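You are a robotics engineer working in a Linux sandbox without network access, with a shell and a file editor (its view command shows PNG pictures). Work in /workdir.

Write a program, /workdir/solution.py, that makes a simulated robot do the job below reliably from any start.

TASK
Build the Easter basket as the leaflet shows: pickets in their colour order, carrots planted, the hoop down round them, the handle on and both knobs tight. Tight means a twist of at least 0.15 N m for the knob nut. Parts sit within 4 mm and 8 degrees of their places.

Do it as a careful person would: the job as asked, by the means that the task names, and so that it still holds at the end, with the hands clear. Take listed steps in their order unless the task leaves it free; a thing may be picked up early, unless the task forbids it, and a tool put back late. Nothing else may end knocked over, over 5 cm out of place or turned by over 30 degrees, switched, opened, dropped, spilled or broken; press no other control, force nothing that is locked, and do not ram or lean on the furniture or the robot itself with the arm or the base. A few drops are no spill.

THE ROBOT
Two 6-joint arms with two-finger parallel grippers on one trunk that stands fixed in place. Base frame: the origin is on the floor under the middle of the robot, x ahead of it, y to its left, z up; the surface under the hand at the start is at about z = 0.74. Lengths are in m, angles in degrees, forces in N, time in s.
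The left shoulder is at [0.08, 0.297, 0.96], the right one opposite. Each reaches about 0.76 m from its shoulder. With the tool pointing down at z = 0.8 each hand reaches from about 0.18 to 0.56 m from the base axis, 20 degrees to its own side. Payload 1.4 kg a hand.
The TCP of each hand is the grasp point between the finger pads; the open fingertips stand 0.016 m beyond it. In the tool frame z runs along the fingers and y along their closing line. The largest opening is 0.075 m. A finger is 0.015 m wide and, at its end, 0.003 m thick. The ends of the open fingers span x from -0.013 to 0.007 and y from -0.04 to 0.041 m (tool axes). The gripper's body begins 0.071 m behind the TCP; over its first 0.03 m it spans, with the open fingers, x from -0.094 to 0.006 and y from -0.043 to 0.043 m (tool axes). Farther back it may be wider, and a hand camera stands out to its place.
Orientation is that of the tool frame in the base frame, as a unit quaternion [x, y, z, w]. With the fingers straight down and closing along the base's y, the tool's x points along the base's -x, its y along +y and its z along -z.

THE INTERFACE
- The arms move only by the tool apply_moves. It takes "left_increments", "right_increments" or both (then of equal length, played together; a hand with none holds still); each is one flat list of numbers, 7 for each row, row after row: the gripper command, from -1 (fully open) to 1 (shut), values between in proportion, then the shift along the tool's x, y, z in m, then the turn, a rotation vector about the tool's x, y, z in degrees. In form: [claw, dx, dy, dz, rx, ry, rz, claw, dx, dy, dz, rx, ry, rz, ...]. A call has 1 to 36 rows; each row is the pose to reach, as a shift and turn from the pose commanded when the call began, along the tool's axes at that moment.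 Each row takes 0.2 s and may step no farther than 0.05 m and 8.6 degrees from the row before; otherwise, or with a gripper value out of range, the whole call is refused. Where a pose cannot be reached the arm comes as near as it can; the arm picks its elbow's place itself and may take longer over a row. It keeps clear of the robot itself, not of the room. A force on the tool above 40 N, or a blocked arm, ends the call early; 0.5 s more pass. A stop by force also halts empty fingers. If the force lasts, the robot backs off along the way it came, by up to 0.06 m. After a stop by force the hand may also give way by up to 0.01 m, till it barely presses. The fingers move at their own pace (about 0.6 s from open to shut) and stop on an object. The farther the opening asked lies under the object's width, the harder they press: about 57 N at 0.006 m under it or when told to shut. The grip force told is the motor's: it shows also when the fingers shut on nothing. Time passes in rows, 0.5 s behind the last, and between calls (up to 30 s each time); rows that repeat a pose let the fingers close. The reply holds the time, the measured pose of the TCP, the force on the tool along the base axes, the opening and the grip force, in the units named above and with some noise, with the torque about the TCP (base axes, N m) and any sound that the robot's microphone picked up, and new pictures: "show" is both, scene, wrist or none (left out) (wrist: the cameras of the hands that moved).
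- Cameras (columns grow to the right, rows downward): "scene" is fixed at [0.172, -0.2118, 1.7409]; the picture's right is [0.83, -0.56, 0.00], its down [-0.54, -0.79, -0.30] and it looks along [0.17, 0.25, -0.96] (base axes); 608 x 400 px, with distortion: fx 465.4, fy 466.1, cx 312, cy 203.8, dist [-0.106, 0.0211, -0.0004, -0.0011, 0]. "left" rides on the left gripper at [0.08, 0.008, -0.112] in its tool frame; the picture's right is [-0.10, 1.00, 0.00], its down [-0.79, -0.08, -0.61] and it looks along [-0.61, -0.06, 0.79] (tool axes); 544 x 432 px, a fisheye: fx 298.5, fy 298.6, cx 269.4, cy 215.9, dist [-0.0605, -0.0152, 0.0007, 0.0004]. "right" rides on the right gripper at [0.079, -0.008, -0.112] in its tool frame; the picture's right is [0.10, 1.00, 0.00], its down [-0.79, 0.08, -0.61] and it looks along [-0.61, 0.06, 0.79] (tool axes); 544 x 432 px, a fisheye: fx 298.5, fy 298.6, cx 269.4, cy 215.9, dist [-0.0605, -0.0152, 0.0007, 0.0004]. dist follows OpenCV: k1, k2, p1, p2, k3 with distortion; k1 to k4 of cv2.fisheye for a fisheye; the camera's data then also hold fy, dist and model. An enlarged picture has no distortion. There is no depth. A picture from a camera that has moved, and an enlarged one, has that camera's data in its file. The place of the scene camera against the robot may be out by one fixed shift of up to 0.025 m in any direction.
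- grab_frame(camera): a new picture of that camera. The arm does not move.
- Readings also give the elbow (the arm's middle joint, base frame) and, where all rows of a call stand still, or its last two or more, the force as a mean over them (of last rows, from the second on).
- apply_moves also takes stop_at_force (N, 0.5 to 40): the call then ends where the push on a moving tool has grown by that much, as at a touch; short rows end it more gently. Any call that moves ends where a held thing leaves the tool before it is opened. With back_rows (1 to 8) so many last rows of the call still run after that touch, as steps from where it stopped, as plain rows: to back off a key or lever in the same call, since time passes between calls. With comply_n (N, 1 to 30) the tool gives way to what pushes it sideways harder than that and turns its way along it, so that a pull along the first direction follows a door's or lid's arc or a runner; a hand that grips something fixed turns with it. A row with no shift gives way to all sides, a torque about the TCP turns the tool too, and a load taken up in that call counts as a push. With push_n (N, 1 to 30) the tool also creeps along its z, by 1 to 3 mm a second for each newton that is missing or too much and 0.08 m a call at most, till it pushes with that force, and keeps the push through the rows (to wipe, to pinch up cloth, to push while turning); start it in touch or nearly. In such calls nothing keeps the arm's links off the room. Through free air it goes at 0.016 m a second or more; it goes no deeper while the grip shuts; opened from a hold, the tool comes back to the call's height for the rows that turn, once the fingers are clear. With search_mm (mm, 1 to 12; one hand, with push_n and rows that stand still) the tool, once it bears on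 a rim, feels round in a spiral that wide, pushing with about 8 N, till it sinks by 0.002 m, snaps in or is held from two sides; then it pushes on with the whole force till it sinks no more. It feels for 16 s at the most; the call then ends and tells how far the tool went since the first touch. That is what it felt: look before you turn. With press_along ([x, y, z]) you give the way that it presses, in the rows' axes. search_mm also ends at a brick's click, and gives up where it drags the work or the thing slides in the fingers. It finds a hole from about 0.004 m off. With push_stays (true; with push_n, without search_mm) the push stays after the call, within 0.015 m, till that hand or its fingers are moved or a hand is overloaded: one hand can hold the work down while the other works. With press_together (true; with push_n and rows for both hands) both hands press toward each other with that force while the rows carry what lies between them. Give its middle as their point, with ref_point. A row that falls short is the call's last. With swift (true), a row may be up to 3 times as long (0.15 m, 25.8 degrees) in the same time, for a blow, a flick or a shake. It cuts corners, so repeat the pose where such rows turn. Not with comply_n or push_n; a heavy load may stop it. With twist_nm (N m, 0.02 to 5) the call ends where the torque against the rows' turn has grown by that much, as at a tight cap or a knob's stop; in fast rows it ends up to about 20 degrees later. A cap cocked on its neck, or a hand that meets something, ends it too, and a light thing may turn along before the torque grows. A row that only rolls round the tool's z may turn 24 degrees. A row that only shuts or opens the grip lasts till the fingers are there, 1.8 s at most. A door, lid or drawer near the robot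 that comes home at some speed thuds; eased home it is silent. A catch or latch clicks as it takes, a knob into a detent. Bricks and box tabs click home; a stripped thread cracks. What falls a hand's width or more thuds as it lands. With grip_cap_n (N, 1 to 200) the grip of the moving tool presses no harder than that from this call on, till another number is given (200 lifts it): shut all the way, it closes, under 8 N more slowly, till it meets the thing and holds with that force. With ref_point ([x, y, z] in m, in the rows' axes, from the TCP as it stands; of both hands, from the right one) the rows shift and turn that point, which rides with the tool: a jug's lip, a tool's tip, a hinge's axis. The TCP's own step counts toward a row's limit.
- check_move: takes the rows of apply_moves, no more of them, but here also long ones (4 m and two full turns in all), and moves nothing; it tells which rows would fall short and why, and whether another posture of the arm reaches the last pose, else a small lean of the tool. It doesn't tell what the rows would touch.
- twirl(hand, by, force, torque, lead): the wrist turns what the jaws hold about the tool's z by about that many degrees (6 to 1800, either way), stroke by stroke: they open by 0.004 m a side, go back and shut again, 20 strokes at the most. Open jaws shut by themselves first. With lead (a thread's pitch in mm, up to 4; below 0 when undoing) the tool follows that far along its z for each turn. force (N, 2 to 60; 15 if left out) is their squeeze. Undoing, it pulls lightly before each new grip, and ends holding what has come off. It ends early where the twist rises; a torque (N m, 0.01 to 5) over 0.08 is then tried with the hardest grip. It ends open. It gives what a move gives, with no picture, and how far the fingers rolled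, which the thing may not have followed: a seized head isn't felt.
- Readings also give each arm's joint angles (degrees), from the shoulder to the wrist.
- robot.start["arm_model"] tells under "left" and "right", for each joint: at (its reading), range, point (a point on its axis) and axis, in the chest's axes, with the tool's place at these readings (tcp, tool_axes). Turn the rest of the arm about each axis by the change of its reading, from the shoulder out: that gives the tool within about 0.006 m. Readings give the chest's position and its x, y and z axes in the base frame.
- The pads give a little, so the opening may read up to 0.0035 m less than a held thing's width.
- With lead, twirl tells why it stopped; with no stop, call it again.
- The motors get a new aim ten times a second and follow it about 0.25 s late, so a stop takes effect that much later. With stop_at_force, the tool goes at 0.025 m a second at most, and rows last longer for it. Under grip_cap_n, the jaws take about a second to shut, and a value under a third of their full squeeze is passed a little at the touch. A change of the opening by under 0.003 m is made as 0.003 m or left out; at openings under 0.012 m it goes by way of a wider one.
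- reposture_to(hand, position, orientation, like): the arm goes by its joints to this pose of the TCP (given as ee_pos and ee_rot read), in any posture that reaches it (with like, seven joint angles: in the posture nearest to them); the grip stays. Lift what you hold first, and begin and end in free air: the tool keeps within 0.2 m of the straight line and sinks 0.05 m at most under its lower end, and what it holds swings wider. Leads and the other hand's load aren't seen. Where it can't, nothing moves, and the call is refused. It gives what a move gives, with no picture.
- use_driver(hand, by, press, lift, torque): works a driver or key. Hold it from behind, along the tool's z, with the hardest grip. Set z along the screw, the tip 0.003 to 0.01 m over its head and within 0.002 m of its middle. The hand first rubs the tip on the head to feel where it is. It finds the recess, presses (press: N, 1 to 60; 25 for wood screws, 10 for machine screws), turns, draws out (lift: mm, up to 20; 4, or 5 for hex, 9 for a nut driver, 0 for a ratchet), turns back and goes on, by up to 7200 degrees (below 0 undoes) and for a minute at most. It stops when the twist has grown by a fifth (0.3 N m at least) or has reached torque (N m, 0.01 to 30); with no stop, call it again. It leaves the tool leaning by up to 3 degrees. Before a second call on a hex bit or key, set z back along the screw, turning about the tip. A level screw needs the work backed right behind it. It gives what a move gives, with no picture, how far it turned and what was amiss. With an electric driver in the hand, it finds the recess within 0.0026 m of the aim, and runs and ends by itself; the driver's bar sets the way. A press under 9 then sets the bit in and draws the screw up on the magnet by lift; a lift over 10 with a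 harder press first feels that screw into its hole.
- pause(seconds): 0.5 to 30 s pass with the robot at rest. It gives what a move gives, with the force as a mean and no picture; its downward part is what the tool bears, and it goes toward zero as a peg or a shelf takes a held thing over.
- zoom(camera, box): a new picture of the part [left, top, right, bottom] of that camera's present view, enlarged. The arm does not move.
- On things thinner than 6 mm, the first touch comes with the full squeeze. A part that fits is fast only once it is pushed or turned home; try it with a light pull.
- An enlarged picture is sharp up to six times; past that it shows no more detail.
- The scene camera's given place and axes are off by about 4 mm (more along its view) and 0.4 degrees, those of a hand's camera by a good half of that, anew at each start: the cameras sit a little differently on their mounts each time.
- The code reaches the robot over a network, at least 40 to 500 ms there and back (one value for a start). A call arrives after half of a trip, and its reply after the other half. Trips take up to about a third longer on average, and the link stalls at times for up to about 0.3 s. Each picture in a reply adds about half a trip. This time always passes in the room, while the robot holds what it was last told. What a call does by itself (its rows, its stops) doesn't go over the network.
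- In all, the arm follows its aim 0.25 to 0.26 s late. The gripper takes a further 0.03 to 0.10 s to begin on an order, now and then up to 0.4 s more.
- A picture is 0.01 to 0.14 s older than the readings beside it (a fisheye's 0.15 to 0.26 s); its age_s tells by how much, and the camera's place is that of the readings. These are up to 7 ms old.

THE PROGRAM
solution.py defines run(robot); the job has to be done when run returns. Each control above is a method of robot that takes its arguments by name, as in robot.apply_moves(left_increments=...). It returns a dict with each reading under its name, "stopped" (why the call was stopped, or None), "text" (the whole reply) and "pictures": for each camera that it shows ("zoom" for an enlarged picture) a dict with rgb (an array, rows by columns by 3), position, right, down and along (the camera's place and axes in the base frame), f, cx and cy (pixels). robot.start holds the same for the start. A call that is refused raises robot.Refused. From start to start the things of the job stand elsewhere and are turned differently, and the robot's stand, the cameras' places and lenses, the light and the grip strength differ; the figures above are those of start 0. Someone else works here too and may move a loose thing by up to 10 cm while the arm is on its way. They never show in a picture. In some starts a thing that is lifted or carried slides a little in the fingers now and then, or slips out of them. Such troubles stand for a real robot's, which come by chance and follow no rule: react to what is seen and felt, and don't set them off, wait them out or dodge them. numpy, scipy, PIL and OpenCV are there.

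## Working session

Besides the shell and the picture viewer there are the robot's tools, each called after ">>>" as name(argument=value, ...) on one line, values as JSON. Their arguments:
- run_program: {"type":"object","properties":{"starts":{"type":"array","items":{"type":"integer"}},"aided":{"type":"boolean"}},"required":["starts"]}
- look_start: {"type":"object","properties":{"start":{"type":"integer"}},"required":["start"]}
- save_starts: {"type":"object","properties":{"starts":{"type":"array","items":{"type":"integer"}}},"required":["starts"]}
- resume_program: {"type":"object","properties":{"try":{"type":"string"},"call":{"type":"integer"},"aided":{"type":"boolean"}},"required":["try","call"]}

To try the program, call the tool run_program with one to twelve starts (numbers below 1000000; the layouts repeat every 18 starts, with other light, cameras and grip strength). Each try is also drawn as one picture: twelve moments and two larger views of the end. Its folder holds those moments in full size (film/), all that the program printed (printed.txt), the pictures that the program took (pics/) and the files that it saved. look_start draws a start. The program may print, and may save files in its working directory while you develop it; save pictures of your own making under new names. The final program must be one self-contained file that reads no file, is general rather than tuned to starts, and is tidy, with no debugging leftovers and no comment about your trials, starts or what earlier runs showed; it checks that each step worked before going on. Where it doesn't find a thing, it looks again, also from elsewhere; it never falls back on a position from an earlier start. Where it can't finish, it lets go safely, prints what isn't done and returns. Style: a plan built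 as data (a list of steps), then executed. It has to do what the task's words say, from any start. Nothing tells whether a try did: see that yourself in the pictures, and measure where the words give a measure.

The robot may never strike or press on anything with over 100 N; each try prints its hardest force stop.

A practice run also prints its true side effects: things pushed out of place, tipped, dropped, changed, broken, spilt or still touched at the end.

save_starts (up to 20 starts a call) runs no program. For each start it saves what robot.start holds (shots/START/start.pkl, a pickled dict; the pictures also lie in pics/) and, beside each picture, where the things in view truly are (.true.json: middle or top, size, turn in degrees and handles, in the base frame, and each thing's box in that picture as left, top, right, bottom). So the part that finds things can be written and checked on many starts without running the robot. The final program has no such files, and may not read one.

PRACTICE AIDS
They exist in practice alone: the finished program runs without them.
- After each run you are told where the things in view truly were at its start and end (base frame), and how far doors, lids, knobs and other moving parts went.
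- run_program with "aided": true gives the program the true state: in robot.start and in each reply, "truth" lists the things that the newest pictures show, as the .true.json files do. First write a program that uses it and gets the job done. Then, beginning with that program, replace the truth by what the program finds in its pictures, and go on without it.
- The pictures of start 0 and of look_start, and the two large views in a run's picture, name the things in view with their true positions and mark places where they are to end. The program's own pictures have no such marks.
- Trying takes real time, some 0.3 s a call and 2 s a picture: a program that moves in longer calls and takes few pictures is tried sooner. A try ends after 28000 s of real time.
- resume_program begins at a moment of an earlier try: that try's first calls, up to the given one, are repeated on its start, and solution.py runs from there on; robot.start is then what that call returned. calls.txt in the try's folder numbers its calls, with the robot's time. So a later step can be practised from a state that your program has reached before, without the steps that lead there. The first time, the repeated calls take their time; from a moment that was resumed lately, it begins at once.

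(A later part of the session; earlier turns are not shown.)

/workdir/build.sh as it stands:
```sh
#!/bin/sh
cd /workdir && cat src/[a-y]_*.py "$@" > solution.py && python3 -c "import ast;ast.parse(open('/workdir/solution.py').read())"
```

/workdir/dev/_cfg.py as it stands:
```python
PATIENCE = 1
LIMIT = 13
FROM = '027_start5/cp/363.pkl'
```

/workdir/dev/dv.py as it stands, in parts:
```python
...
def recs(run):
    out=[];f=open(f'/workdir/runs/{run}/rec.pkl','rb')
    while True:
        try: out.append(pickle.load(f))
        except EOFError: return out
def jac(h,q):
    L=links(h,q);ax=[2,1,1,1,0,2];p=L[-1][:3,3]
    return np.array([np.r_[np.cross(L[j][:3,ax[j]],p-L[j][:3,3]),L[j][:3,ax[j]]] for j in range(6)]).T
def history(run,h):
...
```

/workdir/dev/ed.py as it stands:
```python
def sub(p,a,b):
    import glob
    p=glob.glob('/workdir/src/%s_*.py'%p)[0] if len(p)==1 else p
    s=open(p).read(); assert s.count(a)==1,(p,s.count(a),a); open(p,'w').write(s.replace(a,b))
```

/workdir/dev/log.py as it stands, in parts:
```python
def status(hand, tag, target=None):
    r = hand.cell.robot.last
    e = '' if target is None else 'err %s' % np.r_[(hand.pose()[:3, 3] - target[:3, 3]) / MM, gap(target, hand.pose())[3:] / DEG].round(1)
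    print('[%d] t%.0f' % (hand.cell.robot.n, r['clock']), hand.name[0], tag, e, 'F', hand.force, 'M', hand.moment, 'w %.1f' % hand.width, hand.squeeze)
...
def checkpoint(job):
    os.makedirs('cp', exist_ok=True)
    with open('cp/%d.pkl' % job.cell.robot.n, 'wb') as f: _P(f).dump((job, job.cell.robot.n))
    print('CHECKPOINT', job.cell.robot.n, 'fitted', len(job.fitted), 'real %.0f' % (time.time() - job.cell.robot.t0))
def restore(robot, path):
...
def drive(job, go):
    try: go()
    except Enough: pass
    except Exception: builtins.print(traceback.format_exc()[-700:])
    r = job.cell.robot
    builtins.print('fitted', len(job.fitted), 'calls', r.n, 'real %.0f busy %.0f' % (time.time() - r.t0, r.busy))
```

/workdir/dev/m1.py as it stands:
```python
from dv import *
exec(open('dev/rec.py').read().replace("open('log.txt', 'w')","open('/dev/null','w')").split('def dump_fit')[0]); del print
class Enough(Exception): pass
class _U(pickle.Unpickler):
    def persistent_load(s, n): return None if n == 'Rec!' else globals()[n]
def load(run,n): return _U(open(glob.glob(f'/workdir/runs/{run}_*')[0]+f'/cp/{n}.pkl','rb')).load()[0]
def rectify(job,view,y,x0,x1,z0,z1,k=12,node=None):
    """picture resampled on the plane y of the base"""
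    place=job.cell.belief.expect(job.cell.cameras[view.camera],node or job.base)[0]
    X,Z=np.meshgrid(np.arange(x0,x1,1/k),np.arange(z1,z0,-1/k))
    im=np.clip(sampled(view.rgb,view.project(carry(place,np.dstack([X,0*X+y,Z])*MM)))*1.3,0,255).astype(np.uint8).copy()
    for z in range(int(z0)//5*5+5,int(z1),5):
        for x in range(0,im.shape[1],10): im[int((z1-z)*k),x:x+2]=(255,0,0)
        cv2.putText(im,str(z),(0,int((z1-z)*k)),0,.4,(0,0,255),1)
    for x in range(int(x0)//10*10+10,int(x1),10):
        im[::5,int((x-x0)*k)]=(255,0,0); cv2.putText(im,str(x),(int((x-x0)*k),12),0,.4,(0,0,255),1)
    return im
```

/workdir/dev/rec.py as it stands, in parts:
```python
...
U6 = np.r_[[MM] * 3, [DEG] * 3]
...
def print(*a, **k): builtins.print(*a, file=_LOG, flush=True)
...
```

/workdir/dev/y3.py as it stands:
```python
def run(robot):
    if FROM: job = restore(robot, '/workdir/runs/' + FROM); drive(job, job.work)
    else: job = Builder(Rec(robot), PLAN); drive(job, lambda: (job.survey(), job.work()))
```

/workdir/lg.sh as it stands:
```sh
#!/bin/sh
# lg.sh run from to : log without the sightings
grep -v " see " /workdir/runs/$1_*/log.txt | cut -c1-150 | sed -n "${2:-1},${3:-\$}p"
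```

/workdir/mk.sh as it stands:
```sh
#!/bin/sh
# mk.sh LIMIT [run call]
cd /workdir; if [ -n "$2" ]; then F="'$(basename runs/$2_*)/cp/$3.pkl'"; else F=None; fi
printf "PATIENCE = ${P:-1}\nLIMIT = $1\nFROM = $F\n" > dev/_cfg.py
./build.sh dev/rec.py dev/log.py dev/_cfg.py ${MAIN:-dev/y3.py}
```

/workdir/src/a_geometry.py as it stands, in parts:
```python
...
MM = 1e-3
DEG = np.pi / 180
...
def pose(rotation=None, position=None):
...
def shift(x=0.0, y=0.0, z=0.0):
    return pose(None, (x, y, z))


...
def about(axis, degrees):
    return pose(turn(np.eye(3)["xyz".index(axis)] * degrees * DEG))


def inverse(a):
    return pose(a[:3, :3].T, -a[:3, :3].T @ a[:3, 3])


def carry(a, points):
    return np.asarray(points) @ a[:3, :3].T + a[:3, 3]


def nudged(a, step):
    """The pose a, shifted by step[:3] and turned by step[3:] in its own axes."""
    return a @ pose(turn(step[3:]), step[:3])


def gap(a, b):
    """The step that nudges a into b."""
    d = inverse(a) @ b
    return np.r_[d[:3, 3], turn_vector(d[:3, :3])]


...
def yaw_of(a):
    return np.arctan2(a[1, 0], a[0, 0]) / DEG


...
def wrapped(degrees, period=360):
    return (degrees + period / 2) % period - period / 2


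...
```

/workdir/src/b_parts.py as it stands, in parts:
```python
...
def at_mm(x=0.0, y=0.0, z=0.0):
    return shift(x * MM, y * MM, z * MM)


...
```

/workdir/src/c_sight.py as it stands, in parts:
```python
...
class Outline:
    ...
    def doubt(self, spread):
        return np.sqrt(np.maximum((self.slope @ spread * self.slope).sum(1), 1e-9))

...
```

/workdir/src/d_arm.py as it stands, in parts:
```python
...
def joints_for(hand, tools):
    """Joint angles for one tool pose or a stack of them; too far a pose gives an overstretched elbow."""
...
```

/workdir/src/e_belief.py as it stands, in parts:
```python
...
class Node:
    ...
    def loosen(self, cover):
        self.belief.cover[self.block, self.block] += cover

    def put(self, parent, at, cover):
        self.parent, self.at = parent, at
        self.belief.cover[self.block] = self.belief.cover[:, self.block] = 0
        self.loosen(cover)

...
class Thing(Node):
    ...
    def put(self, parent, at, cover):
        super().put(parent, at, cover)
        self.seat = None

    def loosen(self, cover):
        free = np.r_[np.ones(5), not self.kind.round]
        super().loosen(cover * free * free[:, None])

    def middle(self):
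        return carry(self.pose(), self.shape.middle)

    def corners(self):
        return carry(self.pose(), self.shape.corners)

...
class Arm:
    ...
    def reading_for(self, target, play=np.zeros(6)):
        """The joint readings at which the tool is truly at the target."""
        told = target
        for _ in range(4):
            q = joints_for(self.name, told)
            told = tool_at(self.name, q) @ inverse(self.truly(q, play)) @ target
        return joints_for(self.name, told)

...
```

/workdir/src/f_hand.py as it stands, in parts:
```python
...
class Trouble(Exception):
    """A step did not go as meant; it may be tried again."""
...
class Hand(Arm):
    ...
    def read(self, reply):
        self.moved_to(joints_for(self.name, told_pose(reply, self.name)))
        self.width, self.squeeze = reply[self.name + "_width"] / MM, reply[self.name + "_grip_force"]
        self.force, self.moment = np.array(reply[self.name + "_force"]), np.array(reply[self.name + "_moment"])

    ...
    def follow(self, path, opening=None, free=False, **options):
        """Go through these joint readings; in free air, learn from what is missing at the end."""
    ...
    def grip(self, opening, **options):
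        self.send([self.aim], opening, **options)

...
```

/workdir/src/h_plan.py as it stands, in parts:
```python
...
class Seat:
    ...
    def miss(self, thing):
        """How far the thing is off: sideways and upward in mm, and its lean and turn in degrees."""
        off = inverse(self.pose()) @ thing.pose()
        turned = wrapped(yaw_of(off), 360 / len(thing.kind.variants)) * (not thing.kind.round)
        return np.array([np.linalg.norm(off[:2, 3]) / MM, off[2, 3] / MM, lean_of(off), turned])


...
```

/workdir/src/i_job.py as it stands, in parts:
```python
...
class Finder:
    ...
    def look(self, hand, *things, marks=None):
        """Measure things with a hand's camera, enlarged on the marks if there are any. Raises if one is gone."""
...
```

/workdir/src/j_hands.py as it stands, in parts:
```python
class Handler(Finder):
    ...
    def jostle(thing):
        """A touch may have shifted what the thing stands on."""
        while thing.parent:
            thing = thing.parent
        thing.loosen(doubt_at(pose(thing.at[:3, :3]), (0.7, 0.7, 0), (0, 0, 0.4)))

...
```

```bash
cd /workdir && sleep 1; ./lg.sh 028 | grep -v "grip 40"
```

```text
[367] t586 r back err [-0.6 -1.1 -0.1 -0.2  0.4 -0.3] F [-5.7 -6.5 -2.2] M [ 0.07 -0.03 -0.05] w 39.7 0.0
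off [ 0.  -0.   5.5 -0.1 -0.1 -0. ] base [416.528  42.785 741.1  ] -11.422924146591942
[368] t586 r seen err [ 0.4 -0.8  0.1 -0.1  0.4 -0.2] F [-5.7 -6.5 -2.2] M [ 0.07 -0.03 -0.05] w 39.7 0.0
[369] t588 r grip 0  F [-3.3 -3.   0. ] M [ 0.01 -0.07 -0.05] w 25.8 57.2
[371] t596 r turned err [-1.5  1.   0.3 -0.4  0.  -0.3] F [-3.1 -4.4  0.4] M [-0.08  0.22  0.06] w 25.8 56.9
[375] t605 r back err [-1.9  1.8  0.3 -0.2  0.3 -0.3] F [-2.7 -3.5 -1.4] M [ 0.04 -0.02 -0.04] w 39.7 0.1
off [-0.  -0.   5.1 -0.1 -0.3  0. ] base [415.384  43.614 741.099] -11.743146546122269
[376] t605 r seen err [ 0.3 -0.6  0.1 -0.3  0.3 -0.6] F [-2.7 -3.5 -1.4] M [ 0.04 -0.02 -0.04] w 39.7 0.1
[377] t606 r grip 0  F [-1.2  0.   0.4] M [-0.12  0.06 -0.03] w 25.8 56.9
[379] t614 r turned err [-0.2  0.2 -0.2 -0.2  0.3 -0.2] F [-5.  -6.3 -1.6] M [-0.09 -0.12  0.05] w 25.8 57.1
[383] t622 r back err [-1.7  1.2 -0.3 -0.2  0.5 -0.4] F [-3.3 -4.5 -1. ] M [ 0.06  0.02 -0.05] w 39.7 0.1
off [-0.  -0.   4.6 -0.1 -0.4  0. ] base [414.295  44.216 741.098] -11.988162235736517
[384] t622 r seen err [ 0.2 -1.1 -0.2 -0.2  0.4 -0.6] F [-3.3 -4.5 -1. ] M [ 0.06  0.02 -0.05] w 39.7 0.1
[385] t624 r grip 0  F [-3.8 -3.4  0.1] M [-0.09  0.01  0.01] w 25.8 57.2
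[387] t632 r turned err [-0.3 -0.1 -0.6 -0.3  0.2 -0.3] F [-4.3 -5.8 -0.4] M [-0.16 -0.12  0.05] w 25.8 57.3
[391] t640 r back err [ 0.4 -0.2 -0.4  0.1  0.4 -0.2] F [3.2 3.9 2. ] M [-0.04  0.06 -0.08] w 39.7 0.1
off [-0.  -0.   4.1 -0.1 -0.4  0. ] base [414.846  44.478 741.098] -11.891066532546876
[392] t640 r seen err [ 0.4 -1.4 -0.5  0.1  0.3 -0.1] F [3.2 3.9 2. ] M [-0.04  0.06 -0.08] w 39.7 0.1
[393] t642 r grip 0  F [-3.3 -1.7  1.2] M [-0.09 -0.07 -0.02] w 25.8 56.9
[395] t650 r turned err [-1.9  1.6 -1.2 -0.1  0.3 -0.4] F [-3.3 -5.4  0.3] M [-0.09  0.04  0.03] w 25.8 56.7
[399] t659 r back err [-0.6 -1.1 -0.3 -0.3  0.3 -0.1] F [-7.  -7.3 -2.1] M [ 0.01 -0.05 -0.07] w 39.7 0.0
off [-0.  -0.   3.4 -0.2 -0.5 -0. ] base [414.783  45.015 741.098] -11.824131316297853
[400] t659 r seen err [ 0.7 -2.2 -0.  -0.2  0.3 -0.1] F [-7.  -7.3 -2.1] M [ 0.01 -0.05 -0.07] w 39.7 0.0
[401] t660 r grip 0  F [-1.6 -1.3  0.1] M [-0.09  0.03  0.04] w 25.8 57.5
[403] t667 r turned err [-3.1  2.7 -0.2 -0.5  0.3 -0.5] F [-3.  -4.3 -0.2] M [-0.08 -0.01  0.08] w 25.8 57.0
[407] t675 r back err [-0.4 -0.9  0.2 -0.2  0.5 -0.2] F [-7.1 -7.3 -1.1] M [ 0.03 -0.04 -0.07] w 39.7 0.0
off [-0.  -0.   2.9 -0.2 -0.5 -0. ] base [413.961  46.625 741.098] -12.352112084831386
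[408] t675 r seen err [ 1.6 -4.4  0.2 -0.3  0.5 -0.5] F [-7.1 -7.3 -1.1] M [ 0.03 -0.04 -0.07] w 39.7 0.0
[409] t677 r grip 0  F [-3.9 -3.1 -0.4] M [-0.04 -0.04  0.02] w 25.8 57.3
[411] t684 r turned err [-4.7  4.7 -0.3 -0.4  1.  -0.6] F [-5.1 -6.9  0.4] M [-0.09 -0.12  0.05] w 25.8 57.1
[415] t693 r back err [-0.4 -0.7  0.1 -0.   0.6 -0. ] F [-5.  -5.5 -2.6] M [ 0.06 -0.03 -0.06] w 39.7 0.0
off [-0.  -0.   2.6 -0.2 -0.5 -0. ] base [412.504  48.193 741.097] -12.85750054838585
[416] t693 r seen err [ 1.9 -4.5 -0.5 -0.1  0.6 -0.4] F [-5.  -5.5 -2.6] M [ 0.06 -0.03 -0.06] w 39.7 0.0
[417] t694 r grip 0  F [-3.  -1.7  0.5] M [-0.11 -0.03  0.01] w 25.8 56.8
[419] t703 r turned err [-6.4  4.4 -0.3 -0.3  1.2 -0.5] F [-4.8 -5.7  0.4] M [ 0.02 -0.15  0.05] w 25.8 56.5
[423] t711 r back err [ 0.6 -1.5  1.6 -0.   0.7  0.1] F [-6.2 -5.5 -2. ] M [ 0.   -0.03 -0.04] w 40.0 0.1
off [ 0.   0.   2.1 -0.2 -0.6 -0. ] base [410.107  49.256 741.097] -12.68841050674049
[424] t711 r seen err [ 4.5 -3.4  1.1  0.1  0.6  0.3] F [-6.2 -5.5 -2. ] M [ 0.   -0.03 -0.04] w 40.0 0.1
[425] t712 r grip 0  F [-4.6 -3.7 -0.3] M [ 0.06 -0.07  0.  ] w 25.8 56.9
[427] t721 r turned err [-6.5  7.4  1.2 -1.   1.6 -0.6] F [-5.7 -5.5 -0.2] M [ 0.   -0.04  0.06] w 25.8 57.0
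[431] t729 r back err [-0.6 -0.9 -0.2  0.2  0.7 -0.1] F [-4.5 -6.  -1.6] M [ 0.03  0.   -0.04] w 39.7 0.1
off [ 0.  -0.   1.6 -0.3 -0.6 -0. ] base [408.222  52.394 741.095] -13.699817309493488
[432] t729 r seen err [ 1.  -7.  -0.  -0.1  0.6 -1.1] F [-4.5 -6.  -1.6] M [ 0.03  0.   -0.04] w 39.7 0.1
[433] t730 r grip 0  F [-2.8 -3.2 -0.4] M [-0.09 -0.04  0.01] w 25.8 56.7
[435] t738 r turned err [-7.9  6.2 -0.2 -0.5  1.7 -0.6] F [-6.8 -7.3 -0.1] M [ 0.18 -0.06  0.1 ] w 25.8 57.7
[439] t747 r back err [-1.  -0.2  0.3 -0.   0.3 -0.2] F [-6.7 -6.4 -2.8] M [ 0.01 -0.08  0.  ] w 39.7 0.2
off [ 0.  -0.   1.3 -0.2 -0.6 -0. ] base [404.789  52.605 741.095] -14.2571903395082
[440] t747 r seen err [ 3.9 -2.6 -0.  -0.1  0.2 -0.7] F [-6.7 -6.4 -2.8] M [ 0.01 -0.08  0.  ] w 39.7 0.2
CHECKPOINT 440 fitted 13 real 294
[441] t749 r grip 0  F [-3.6 -2.3  0.1] M [-0.04 -0.09 -0.03] w 25.8 56.9
[443] t756 r turned err [-4.9  8.2  1.5 -1.   1.7 -0.5] F [-1.3  1.2  1.9] M [-0.14 -0.06  0.07] w 25.8 56.7
[447] t763 r back err [-1.2  0.2  0.7 -0.   0.2 -0.3] F [-7.1 -6.7 -2.3] M [ 0.05 -0.02 -0.06] w 39.7 0.0
off [-0.4  1.6  1.4 -1.  -1.8 -0. ] base [403.291  55.54  741.093] -15.380311611939522
[448] t763 r seen err [ 0.3 -7.7  0.3 -0.3  0.2 -1.3] F [-7.1 -6.7 -2.3] M [ 0.05 -0.02 -0.06] w 39.7 0.0
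[449] t765 r grip 0  F [-3.3 -2.6  1.1] M [-0.07 -0.12  0.  ] w 25.8 57.2
[451] t771 r turned err [-9.3  6.7  0.2 -0.7  1.8 -0.7] F [-3.5 -4.2  0.2] M [-0.06  0.08  0.07] w 25.8 56.8
[455] t779 r back err [-0.3  0.   0.6  0.   0.  -0. ] F [-3.3 -3.5 -1. ] M [-0.01 -0.06 -0.05] w 39.7 0.0
off [-0.8  1.7  1.  -0.9 -2.2  0. ] base [400.103  57.057 741.092] -16.058802298471075
[456] t779 r seen err [ 4.1 -4.8  0.2 -0.1  0.1 -0.6] F [-3.3 -3.5 -1. ] M [-0.01 -0.06 -0.05] w 39.7 0.0
[457] t781 r grip 0  F [-3.7 -1.6  0.4] M [-0.08 -0.04 -0.01] w 25.8 57.2
   [458] apply_moves stopped in row 6 (right hand): the torque grew by the amount asked; the commanded pose is now the measured one stopped in row 6 (
the right arm stopped: stopped in row 6 (right hand): the torque grew by the amount asked; the commanded pose is now the measured one
[458] t784 r stop err [   2.5   -6.7    0.8  -51.9   -0.1 -142.4] F [-1.8 -3.2 -0.6] M [ 0.1   0.05 -0.06] w 25.8 56.7
```

```bash
cd /workdir && stat -c '%n %w %y' runs/0{05,06,07,08,09,10,11,12}_*/printed.txt 2>/dev/null | cut -c1-100 | head -12; python3 - <<'E'
import sys; sys.path.insert(0,'dev')
from ed import sub
sub('f','''def told_pose(''','''class Stopped(Trouble):
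    """The robot ended a move early."""


def told_pose(''')
sub('f','''            while todo and len(rows) < 36 * 7 and np.linalg.norm(last[3:]) < 130 * DEG:
                step = gap(self.aim, todo[0])
                size = max(np.linalg.norm((step - last)[:3]) / 0.048, np.linalg.norm((step - last)[3:]) / (8.3 * DEG), 1)
''','''            while todo and len(rows) < 36 * 7 and np.linalg.norm(last[3:]) < 179 * DEG - longest[1]:
                step = gap(self.aim, todo[0])
                size = max(*np.linalg.norm((step - last).reshape(2, 3), axis=1) / longest, 1)
''')
sub('f','''        while todo:
            rows, last''','''        longest = np.array([0.048, 8.3 * DEG]) * (3 if options.get("swift") else 1)
        while todo:
            rows, last''')
sub('f','''raise Trouble(f"the {self.name} arm stopped''','''raise Stopped(f"the {self.name} arm stopped''')
sub('f','''    def glide(self''','''    def sweep(self, tools, **options):
        """Go through these true poses, one to a row."""
        path, play = [self.q], self.play
        for tool in tools:
            play = np.clip(play + (self.reading_for(tool, play) - path[-1]) / 0.15, -1, 1)
            path.append(self.reading_for(tool, play))
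        self.follow(path[1:], **options)

    def glide(self''')
E
cat > dev/y4.py <<'E'
def spun(tool, axis, degrees): return shift(*axis) @ about('z', -degrees) @ shift(*-axis) @ tool
def exp(job):
    hand, w, nut, seat, variant, lo, hi = job.exp
    grasp = hand.grasp; lo += 5; hi -= 5
    def off(): return (gap(seat.pose(), nut.pose()) / U6).round(1)
    def tool(spin): return shift(*nut.pose()[:3, 3]) @ pose(seat.pose()[:3, :3]) @ about('z', -spin) @ variant @ grasp.at
    h = seat.miss(nut)[1]; nut.put(job.base, seat.at @ at_mm(z=h), doubt((.2, .2, .5), .3))
    for k in range(15):
        hand.grip(42)
        hand.sweep([tool(s) for s in np.linspace(hi, lo, 9)[1:]], swift=True); job.jostle(job.base); nut.loosen(doubt((0, 0, .15), 0)); status(hand, 'back', tool(lo))
        job.look(hand, job.base, nut, marks=nut.corners()); print('off', off(), 'base', job.base.pose()[:3, 3] / MM, yaw_of(job.base.pose())); status(hand, 'seen', tool(lo))
        if np.linalg.norm(gap(tool(lo), hand.pose())[:2]) > 2 * MM: hand.glide(tool(lo))
        if k == 10: job.exp = (hand, w, nut, seat, variant, lo, hi); checkpoint(job)
        hand.grip(0)
        axis = carry(hand.pose(), carry(inverse(hand.pose()), nut.middle()) * (1, 0, 1)); start = hand.pose(); fast = seat.miss(nut)[1] > 1.5
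        start = pose(tool(lo)[:3, :3], start[:3, 3])
        try: hand.sweep([at_mm(z=-2) @ spun(start, axis, s) for s in np.linspace(0, hi - lo, 12 if fast else 22)[1:]], twist_nm=0.15, **({'swift': True} if fast else {}))
        except Trouble as t: print(t); status(hand, 'stop', tool(hi)); break
        status(hand, 'turned', spun(start, axis, hi - lo)); nut.at = nut.at @ at_mm(z=-(hi - lo) / 360)
    job.jostle(job.base); job.look(w, job.base, nut); print('base', job.base.pose()[:3, 3] / MM, yaw_of(job.base.pose()))
    job.exp = (hand, w, nut, seat, axis); checkpoint(job); start = hand.pose()
    for s in (0, 2, 4, 6, 8, 10, 13, 16, 20, 16, 12, 8, 4, 0):
        t = at_mm(z=-8) @ spun(start, axis, s); hand.sweep([t] * 3); status(hand, 'spin %d got %.1f' % (s, wrapped(yaw_of(start) - yaw_of(hand.pose()))), t)
        if s in (8, 20, 0): job.base.loosen(doubt((3, 3, 0), (0, 0, 4))); job.look(w, job.base); print('base', job.base.pose()[:3, 3] / MM, yaw_of(job.base.pose()))
    raise Enough
def run(robot):
    job = restore(robot, '/workdir/runs/' + FROM)
    drive(job, lambda: exp(job))
E
MAIN=dev/y4.py ./mk.sh 13 027 363
```

```text
runs/005_start0/printed.txt 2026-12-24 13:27:41.341171886 +0000 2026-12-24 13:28:23.660051290 +0000
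runs/006_start0/printed.txt 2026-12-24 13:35:37.887778382 +0000 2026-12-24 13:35:38.144067170 +0000
runs/006_start7/printed.txt 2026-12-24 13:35:36.440067108 +0000 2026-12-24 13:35:36.776067120 +0000
runs/007_start0/printed.txt 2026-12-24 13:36:19.734711868 +0000 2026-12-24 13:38:34.528073617 +0000
runs/007_start7/printed.txt 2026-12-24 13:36:20.080558427 +0000 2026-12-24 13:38:48.184074116 +0000
runs/008_start5/printed.txt 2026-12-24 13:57:20.363249348 +0000 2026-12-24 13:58:04.432116376 +0000
runs/009_start5/printed.txt 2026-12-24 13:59:34.319152064 +0000 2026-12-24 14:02:05.680125193 +0000
runs/010_start5/printed.txt 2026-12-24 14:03:49.068445970 +0000 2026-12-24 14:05:15.625187871 +0000
runs/011_start23/printed.txt 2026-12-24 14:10:01.537972579 +0000 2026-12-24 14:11:20.736145480 +0000
runs/011_start5/printed.txt 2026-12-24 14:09:59.192142500 +0000 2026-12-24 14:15:06.744153741 +0000
runs/012_start19/printed.txt 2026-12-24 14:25:57.812139861 +0000 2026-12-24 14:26:25.884178563 +0000
runs/012_start20/printed.txt 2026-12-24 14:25:56.720177497 +0000 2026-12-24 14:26:24.524178513 +0000
```

>>> resume_program(try="027_start5", call=363)

```text
start 5: the program ran to its end; ended at 727 s after 108 calls; force stops 0; side effects: basket nut is still touched; picture: runs/029_start5/film.png
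truly, at the start (base frame, m): basket base middle [0.408, 0.045, 0.816], turned 169.0 degrees; pink picket middle [0.416, 0.228, 0.791], turned -91.0 degrees; yellow picket middle [0.371, 0.177, 0.791], turned -91.0 degrees; blue picket middle [0.328, 0.23, 0.791], turned -91.0 degrees; lilac picket middle [0.46, 0.228, 0.791], turned -91.0 degrees; lilac picket middle [0.415, 0.176, 0.791], turned -91.0 degrees; blue picket middle [0.372, 0.229, 0.791], turned -91.0 degrees; yellow picket middle [0.327, 0.178, 0.791], turned -91.0 degrees; pink picket middle [0.459, 0.176, 0.791], turned -91.0 degrees; felt carrot middle [0.256, 0.259, 0.798], turned -92.0 degrees; felt carrot middle [0.254, 0.203, 0.798], turned -92.0 degrees; felt carrot middle [0.253, 0.147, 0.798], turned -92.0 degrees; basket hoop middle [0.458, -0.19, 0.747], turned 99.0 degrees; basket handle middle [0.216, -0.117, 0.757], turned 104.0 degrees; knob nut middle [0.272, 0.023, 0.752], turned -2.0 degrees; knob nut middle [0.349, -0.157, 0.752], turned -155.0 degrees
truly, at the end (base frame, m): basket base middle [0.377, 0.06, 0.816], turned 150.0 degrees; pink picket middle [0.317, 0.048, 0.792], turned -30.0 degrees; yellow picket middle [0.412, 0.09, 0.791], turned -30.0 degrees; blue picket middle [0.369, 0.015, 0.792], turned -30.0 degrees; lilac picket middle [0.397, 0.002, 0.792], turned -30.0 degrees; lilac picket middle [0.358, 0.121, 0.791], turned -30.0 degrees; blue picket middle [0.384, 0.103, 0.791], turned -30.0 degrees; yellow picket middle [0.343, 0.033, 0.792], turned -30.0 degrees; pink picket middle [0.437, 0.072, 0.791], turned -30.0 degrees; felt carrot middle [0.342, 0.08, 0.798], turned 165.0 degrees; felt carrot middle [0.377, 0.06, 0.798], turned 150.0 degrees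; felt carrot middle [0.412, 0.04, 0.798], turned -15.0 degrees; basket hoop middle [0.378, 0.059, 0.811], turned -30.0 degrees; basket handle middle [0.378, 0.06, 0.892], turned -30.0 degrees; knob nut middle [0.272, 0.023, 0.752], turned -2.0 degrees; knob nut middle [0.31, 0.099, 0.894], turned -128.0 degrees
fitted 13 calls 471 real 334 busy 329
```

```bash
cd /workdir && sleep 1; ./lg.sh 029 | grep -v "grip \|back\|seen"
```

```text
off [-0.  -0.   5.6 -0.  -0.1 -0. ] base [416.213  42.68  741.099] -11.358342116151615
[369] t587 r turned err [-2.   1.1 -0.7 -0.1  0.1 -0.5] F [-4.7 -6.3 -0.8] M [-0.08  0.    0.1 ] w 25.8 56.3
off [-0.  -0.   5.  -0.  -0.1 -0. ] base [416.162  42.871 741.099] -11.446870357578545
[375] t597 r turned err [-1.5  1.  -0.6 -0.1 -0.3 -0.4] F [-4.5 -7.1 -0.3] M [-0.12 -0.02  0.09] w 25.8 57.3
off [-0.  -0.   4.6 -0.1 -0.2 -0. ] base [416.113  43.063 741.099] -11.613484808828925
[379] t601 r glide z168.6 err [ 1.5  1.7  1.   0.8 -0.   0. ] F [-0.7 -0.6  0.4] M [-0.04  0.03  0.02] w 41.8 0.1
[382] t606 r turned err [-3.   2.9 -0.5 -0.2  0.2 -0.6] F [-4.3 -5.3 -0.4] M [-0.05 -0.02  0.09] w 25.8 56.5
off [-0.  -0.   4.1 -0.1 -0.3 -0. ] base [414.941  44.963 741.098] -12.404165323069632
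[386] t610 r glide z168.1 err [-1.  -1.1 -0.2 -0.1  0.   0.2] F [-6.2 -6.9 -1.9] M [ 0.02 -0.01  0.04] w 41.8 0.1
[389] t616 r turned err [-3.   2.1 -0.7 -0.4  0.4 -0.6] F [-2.2 -2.8  0.3] M [-0.08  0.02  0.07] w 25.8 56.8
off [-0.  -0.   3.6 -0.1 -0.3 -0. ] base [413.853  45.036 741.098] -12.456540326828904
[393] t620 r glide z167.7 err [ 0.5  1.5  0.2  0.4 -0.1 -0.3] F [6.1 6.  1.2] M [-0.07  0.01  0.06] w 41.8 0.1
[396] t626 r turned err [-4.8  3.4 -0.3 -0.7  0.2 -0.9] F [0.4 1.6 1.7] M [-0.12  0.05  0.04] w 25.5 57.2
off [-0.  -0.   3.3 -0.1 -0.4 -0. ] base [411.252  46.608 741.097] -13.093599378847479
[400] t630 r glide z167.4 err [ 0.2  2.2  0.3  0.6 -0.  -0.3] F [-0.7 -1.5 -0.3] M [-0.05  0.01  0.03] w 41.5 0.0
[403] t636 r turned err [-4.7  5.8  0.9 -1.1  0.8 -0.5] F [0.1 0.2 3. ] M [-0.13  0.25  0.13] w 25.8 56.6
off [-0.5  1.4  3.8 -1.1 -1.8 -0. ] base [409.614  49.346 741.096] -14.163232220195459
[407] t640 r glide z167.9 err [-2.  -0.8 -0.2 -0.3  0.2  0.1] F [-5.5 -6.6 -2.6] M [ 0.   -0.03  0.02] w 41.8 0.0
[410] t645 r turned err [-4.6  4.2 -0.4 -0.7  0.8 -0.7] F [-5.3 -6.8 -0.4] M [-0.01 -0.02  0.06] w 25.8 56.7
off [-0.7  1.6  3.2 -0.8 -1.6  0. ] base [407.859  51.102 741.095] -14.829227463246347
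[414] t650 r glide z167.3 err [ 1.9  1.2 -0.5  0.3 -0.1 -0.1] F [-4.1 -6.7 -2.6] M [ 0.08 -0.01  0.03] w 41.8 0.0
[417] t656 r turned err [-9.7  6.7  0.7 -0.7  1.4 -1.1] F [-4.3 -4.9 -1.9] M [-0.05 -0.09  0.09] w 25.8 56.7
off [-2.4  2.5  3.1 -1.4 -2.7  0. ] base [404.614  52.725 741.094] -15.577997244199238
[421] t661 r glide z167.2 err [-0.6  1.6  0.4  0.3 -0.1 -0.1] F [ 0.1 -1.2  0.4] M [-0.03 -0.03  0.02] w 41.8 0.2
[424] t667 r turned err [-9.3  7.   0.  -0.8  1.5 -1.2] F [-5.  -5.4 -1.5] M [-0.09 -0.01  0.09] w 25.8 56.5
off [-4.5  3.4  2.8 -1.5 -2.8  0. ] base [401.475  54.441 741.093] -16.086062960637573
[428] t672 r glide z166.8 err [ 1.4  1.7  0.3  0.3 -0.2 -0.2] F [-0.1 -0.2 -0.5] M [-0.03 -0.01  0.06] w 41.8 0.1
[431] t678 r turned err [-9.3  7.2 -0.4 -0.4  1.7 -0.9] F [-6.3 -6.1 -1.3] M [-0.04 -0.05  0.03] w 25.8 57.4
off [-5.1  3.7  2.2 -1.2 -2.4  0. ] base [397.748  56.708 741.092] -16.755019717615923
[435] t682 r glide z166.2 err [-0.2  2.2  1.1  0.3 -0.1 -0.3] F [-2.9 -5.3 -0.8] M [0.   0.01 0.05] w 41.8 0.0
CHECKPOINT 435 fitted 13 real 224
[438] t688 r turned err [-8.1  6.4 -0.3 -0.6  1.3 -0.9] F [-6.3 -7.4 -0.7] M [-0.06 -0.06  0.1 ] w 25.5 57.6
off [-5.3  3.7  1.5 -1.1 -2.1  0. ] base [394.041  59.129 741.09 ] -17.645793699409403
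[442] t693 r glide z165.6 err [ 0.   1.   0.6  0.  -0.1 -0.1] F [-1.7 -4.4 -0.8] M [-0.05  0.01  0.04] w 41.5 0.0
[445] t699 r turned err [-5.1  6.6  0.5 -1.1  0.9 -1.6] F [-1.   1.8  0.3] M [-0.13  0.01  0.21] w 25.8 56.8
off [-5.4  3.7  0.9 -1.  -1.9  0. ] base [391.376  62.009 741.087] -19.096522003634348
[449] t704 r glide z165.0 err [ 0.8 -0.2 -0.   0.2 -0.1 -0.1] F [-2.6 -5.7 -0.4] M [0.02 0.03 0.04] w 41.8 0.1
   [451] apply_moves stopped in row 3 (right hand): the torque grew by the amount asked; the commanded pose is now the measured one stopped in row 3 (
the right arm stopped: stopped in row 3 (right hand): the torque grew by the amount asked; the commanded pose is now the measured one
[451] t706 r stop err [   3.4   -6.1    0.3  -56.8    0.1 -155.9] F [-3.4 -5.5 -3.3] M [ 0.06  0.03 -0.05] w 25.8 57.4
base [382.813  65.763 741.087] -21.284289173774408
CHECKPOINT 452 fitted 13 real 272
[453] t708 r spin 0 got 0.0 err [ 0.2 -0.1  8.2  0.3  0.   0. ] F [2.2 3.7 1.7] M [-0.24  0.21  0.03] w 25.8 57.0
base [382.83   65.697 741.087] -21.253197821645067
[455] t710 r spin 2 got 0.9 err [-0.2 -0.   8.2 -0.1  0.1 -1. ] F [4.2 3.8 2.8] M [-0.07  0.32  0.1 ] w 25.8 57.5
[456] t711 r spin 4 got 2.9 err [-0.2  0.   8.2 -0.1 -0.  -1. ] F [2.9 3.5 2.1] M [-0.07  0.12  0.16] w 25.8 57.0
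[457] t712 r spin 6 got 4.4 err [-0.2 -0.1  8.3 -0.4 -0.  -1.5] F [4.4 2.2 2.9] M [-0.04  0.14  0.23] w 25.8 56.7
[458] t714 r spin 8 got 6.9 err [ 0.2 -0.7  8.4 -0.1  0.1 -1. ] F [3.7 2.4 4.5] M [-0.07  0.28  0.19] w 25.8 56.7
base [383.071  61.863 741.095] -23.43698819689669
[460] t715 r spin 10 got 8.7 err [ 0.8 -1.4  8.6  0.   0.2 -1.2] F [3.  0.8 1.2] M [-0.02  0.2   0.12] w 25.8 56.7
[461] t717 r spin 13 got 11.9 err [ 0.6 -1.5  8.6 -0.1  0.1 -1.1] F [4.5 2.1 2.4] M [-0.1   0.25  0.22] w 25.8 57.3
[462] t718 r spin 16 got 15.3 err [ 0.7 -1.4  8.7  0.   0.  -0.7] F [2.1 2.3 0. ] M [-0.05 -0.03  0.06] w 25.8 57.4
[463] t719 r spin 20 got 18.5 err [-0.4 -0.8  8.3 -0.2  0.1 -1.4] F [ 0.4 -0.4  1.5] M [0.05 0.   0.18] w 25.8 56.7
base [375.98   50.72  741.096] -33.43245522448107
[465] t721 r spin 16 got 16.8 err [-0.4 -0.6  7.6  0.6  0.1  0.7] F [-3.3 -3.5  2.9] M [-0.05 -0.02 -0.13] w 25.8 56.9
[466] t722 r spin 12 got 13.0 err [ 0.5 -0.7  7.9  0.7 -0.1  0.9] F [-4.2 -3.   0.7] M [ 0.1  -0.17 -0.18] w 25.8 57.1
[467] t723 r spin 8 got 8.7 err [ 1.1 -0.5  7.7  0.5  0.4  0.6] F [-2.8 -5.2  1.5] M [ 0.06 -0.08 -0.11] w 25.5 56.9
base [379.068  52.366 741.095] -31.50694945966323
[469] t725 r spin 4 got 5.0 err [ 1.6 -0.5  7.8  0.6  0.2  0.9] F [-3.1 -2.5  0.2] M [-0.21  0.14 -0.13] w 25.5 57.4
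[470] t726 r spin 0 got 0.4 err [1.3 0.5 7.8 0.3 0.2 0.3] F [-4.3 -3.5  0.8] M [ 0.1 -0.1 -0.1] w 25.5 56.9
base [379.148  54.005 741.091] -30.56469629472072
```

```bash
cd /workdir && cat > dev/m4.py <<'E'
exec(open('dev/m1.py').read())
job=load('027',363); h=job.cell.hands['right']; R=recs('029_start5'); aim=h.aim
print(h.lead)
for n,(m,kw,r) in enumerate(R):
    if m=='apply_moves' and 'right_increments' in kw and n<66:
        rows=np.array(kw['right_increments']).reshape(-1,7); aim=nudged(aim,np.r_[rows[-1,1:4],rows[-1,4:]*DEG])
        q=joints_for('right',told_pose(r,'right'))
        if n>47: print(n+363,len(rows),q.round(1),(joints_for('right',aim)-q).round(2),r['text'].split('\n')[0][:40], r['right_force'])
E
python3 dev/m4.py; grep "back\|seen\|turned" runs/029_start5/log.txt | sed -n 19,27p | cut -c1-100
```

```text
[[-0.248 -0.922 -0.792 -0.415 -0.483 -0.337]
 [ 0.252  0.839  0.256  0.704  0.411  0.418]]
411 1 [ 55.8  45.5  56.2  79.3 -19.6 -90.1] [-0.23  1.08 -0.8   0.89 -1.06 -0.31] clock: 646.0 [-2.3, -3.0, 0.0]
412 8 [50.7 45.7 55.9 79.3 19.9 84.3] [-0.28  0.95 -0.95  0.71  0.44  0.32] clock: 648.3 [0.1, 0.8, -0.5]
414 1 [51.3 46.5 54.8 78.8 20.  83. ] [ 0.36  0.61 -0.52 -0.07 -0.06 -0.42] clock: 649.5 [-4.1, -6.7, -2.6]
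415 1 [51.5 46.4 54.8 78.7 20.1 82.9] [ 0.17  0.65 -0.48 -0.02 -0.21 -0.31] clock: 651.1 [-1.8, -2.6, 0.8]
416 10 [ 56.5  43.5  59.6  72.5 -18.1 -74.5] [-0.74  1.18 -0.64  0.79 -1.64 -0.44] clock: 655.0 [-5.2, -5.5, 0.1]
417 1 [ 56.6  47.   53.4  80.9 -18.7 -90.7] [-0.73  1.27 -0.9   0.76 -1.9  -0.64] clock: 655.8 [-4.3, -4.9, -1.9]
418 1 [ 56.3  47.4  53.2  81.2 -20.1 -91. ] [-0.51  0.81 -0.69  0.55 -0.56 -0.33] clock: 656.9 [-2.3, -4.2, -2.0]
419 8 [51.1 46.2 55.3 79.5 19.9 83.2] [-0.29  0.81 -0.72  0.27  0.49  0.34] clock: 659.1 [-6.3, -6.1, -1.6]
421 2 [52.3 46.  55.4 78.1 20.  81.3] [ 0.13  1.03 -1.05 -0.01  0.32 -0.23] clock: 660.6 [0.1, -1.2, 0.4]
422 1 [52.3 46.1 55.3 77.9 20.2 81.3] [ 0.12  0.95 -1.    0.12  0.18 -0.21] clock: 662.1 [-3.3, -4.1, -1.2]
423 10 [ 57.1  43.8  59.1  73.1 -18.1 -75.7] [-0.69  1.3  -0.92  0.97 -1.77 -0.72] clock: 666.4 [-4.8, -6.2, -1.3]
424 1 [ 57.2  47.5  52.7  81.5 -18.6 -92. ] [-0.68  1.26 -0.99  0.99 -2.03 -0.81] clock: 667.3 [-5.0, -5.4, -1.5]
425 1 [ 56.9  48.3  51.5  82.5 -19.5 -92.6] [-0.37  0.41  0.16  0.05 -1.15 -0.23] clock: 668.3 [-3.5, -4.8, -0.5]
426 8 [51.8 46.1 55.5 78.3 19.8 81.4] [-0.32  0.97 -1.01  0.93  0.51  0.63] clock: 670.6 [1.5, 2.8, 1.9]
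428 2 [52.8 46.5 54.6 77.9 20.  80.2] [ 0.33  0.53 -0.23 -0.39  0.28 -0.45] clock: 672.0 [-0.1, -0.2, -0.5]
[405] t639 r back err [-0.2 -0.6  0.6 -0.2  0.2  0.1] F [-4.1 -2.6 -1. ] M [ 0.01 -0.07 -0.05] w 41.
[406] t639 r seen err [ 1.  -7.8 -0.2 -0.5  0.3 -0.9] F [-4.1 -2.6 -1. ] M [ 0.01 -0.07 -0.05] w 41.
[410] t645 r turned err [-4.6  4.2 -0.4 -0.7  0.8 -0.7] F [-5.3 -6.8 -0.4] M [-0.01 -0.02  0.06] w 2
[412] t648 r back err [-0.4 -0.3  0.2 -0.   0.  -0.1] F [ 0.1  0.8 -0.5] M [-0.06 -0.03 -0.06] w 41.
[413] t648 r seen err [ 2.  -4.7  0.1 -0.2  0.  -0.7] F [ 0.1  0.8 -0.5] M [-0.06 -0.03 -0.06] w 41.
[417] t656 r turned err [-9.7  6.7  0.7 -0.7  1.4 -1.1] F [-4.3 -4.9 -1.9] M [-0.05 -0.09  0.09] w 2
[419] t659 r back err [-1.2 -1.3  0.2 -0.4  0.1  0. ] F [-6.3 -6.1 -1.6] M [ 0.01 -0.09 -0.03] w 41.
[420] t659 r seen err [ 4.2 -6.8 -0.4 -0.5  0.1 -0.6] F [-6.3 -6.1 -1.6] M [ 0.01 -0.09 -0.03] w 41.
[424] t667 r turned err [-9.3  7.   0.  -0.8  1.5 -1.2] F [-5.  -5.4 -1.5] M [-0.09 -0.01  0.09] w 2
```

```bash
cd /workdir && cat > dev/m5.py <<'E'
from dv import *
for run,h in (('016_start5','left'),('007_start0','left'),('007_start0','right'),('007_start7','right'),('011_start5','left')):
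    try: H=[x for x in history(run,h) if len(x['path'])]
    except Exception as e: print(run,e); continue
    d=np.array([x['c']-x['q'] for x in H]); t=np.array([x['tau'] for x in H]); ok=(abs(d)<4).all(1); d,t=d[ok],t[ok]
    if len(d)<8: continue
    out=[]
    for j in range(6):
        k,b=np.polyfit(d[:,j],t[:,j],1); out.append('%.3f %+.2f (%.2f)'%(k,b,np.std(t[:,j]-k*d[:,j]-b)))
    print(run,h,len(d),' | '.join(out))
E
python3 dev/m5.py
```

```text
016_start5 left 167 -0.134 -0.02 (0.21) | -0.159 -0.04 (0.46) | -0.160 +0.03 (0.66) | -0.022 -0.02 (0.44) | 0.007 +0.02 (0.13) | -0.025 +0.00 (0.07)
007_start0 [Errno 2] No such file or directory: '/workdir/runs/007_start0/rec.pkl'
007_start0 [Errno 2] No such file or directory: '/workdir/runs/007_start0/rec.pkl'
007_start7 [Errno 2] No such file or directory: '/workdir/runs/007_start7/rec.pkl'
011_start5 left 171 -0.541 -0.04 (0.22) | -0.459 -0.17 (0.69) | -0.915 -0.06 (0.75) | 0.108 +0.06 (0.67) | -0.006 -0.01 (0.10) | -0.022 -0.00 (0.05)
```

```bash
cd /workdir && cat > dev/m5.py <<'E'
exec(open('dev/m1.py').read())
for run,cp,h in (('023_start5',('019',199),'left'),('023_start5',('019',199),'right'),('029_start5',('027',363),'right'),('028_start5',('027',363),'right')):
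    aim=load(*cp).cell.hands[h].aim; D=[];T=[]
    for m,kw,r in recs(run):
        if m=='apply_moves' and h+'_increments' in kw:
            w=np.array(kw[h+'_increments']).reshape(-1,7)[-1]; aim=nudged(aim,np.r_[w[1:4],w[4:]*DEG])
            if r['stopped']: aim=told_pose(r,h); continue
            q=joints_for(h,told_pose(r,h)); D.append(joints_for(h,aim)-q); T.append(jac(h,q).T@np.r_[r[h+'_force'],r[h+'_moment']])
    d,t=np.array(D),np.array(T); out=[]
    for j in range(6):
        k,b=np.polyfit(d[:,j],t[:,j],1); out.append('%.3f %+.2f (%.2f/%.2f)'%(k,b,np.std(t[:,j]-k*d[:,j]-b),np.std(t[:,j])))
    print(run[:3],h[0],len(d),' | '.join(out))
E
python3 dev/m5.py
```

```text
023 l 38 -0.301 +0.00 (0.18/0.19) | -0.633 -0.04 (0.44/0.60) | -0.612 +0.10 (0.46/0.56) | -0.021 +0.11 (0.34/0.34) | 0.006 +0.03 (0.09/0.09) | -0.037 -0.00 (0.05/0.05)
023 r 36 -0.691 -0.11 (0.31/0.34) | -0.395 -0.34 (1.25/1.31) | -1.277 -0.18 (0.78/1.38) | 0.495 +0.03 (0.70/0.85) | -0.053 -0.02 (0.12/0.12) | -0.117 -0.04 (0.12/0.13)
029 r 88 -0.868 -0.01 (0.30/0.40) | 0.573 -0.21 (0.68/0.77) | -0.746 +0.54 (1.05/1.24) | 0.478 +0.77 (0.87/0.99) | -0.041 -0.00 (0.11/0.11) | -0.278 -0.03 (0.21/0.27)
028 r 82 -0.820 +0.05 (0.27/0.31) | 0.010 +0.42 (0.53/0.54) | -0.667 +0.71 (0.88/0.92) | 0.494 +0.72 (0.75/0.77) | 0.001 +0.03 (0.10/0.10) | -0.435 -0.00 (0.15/0.25)
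```

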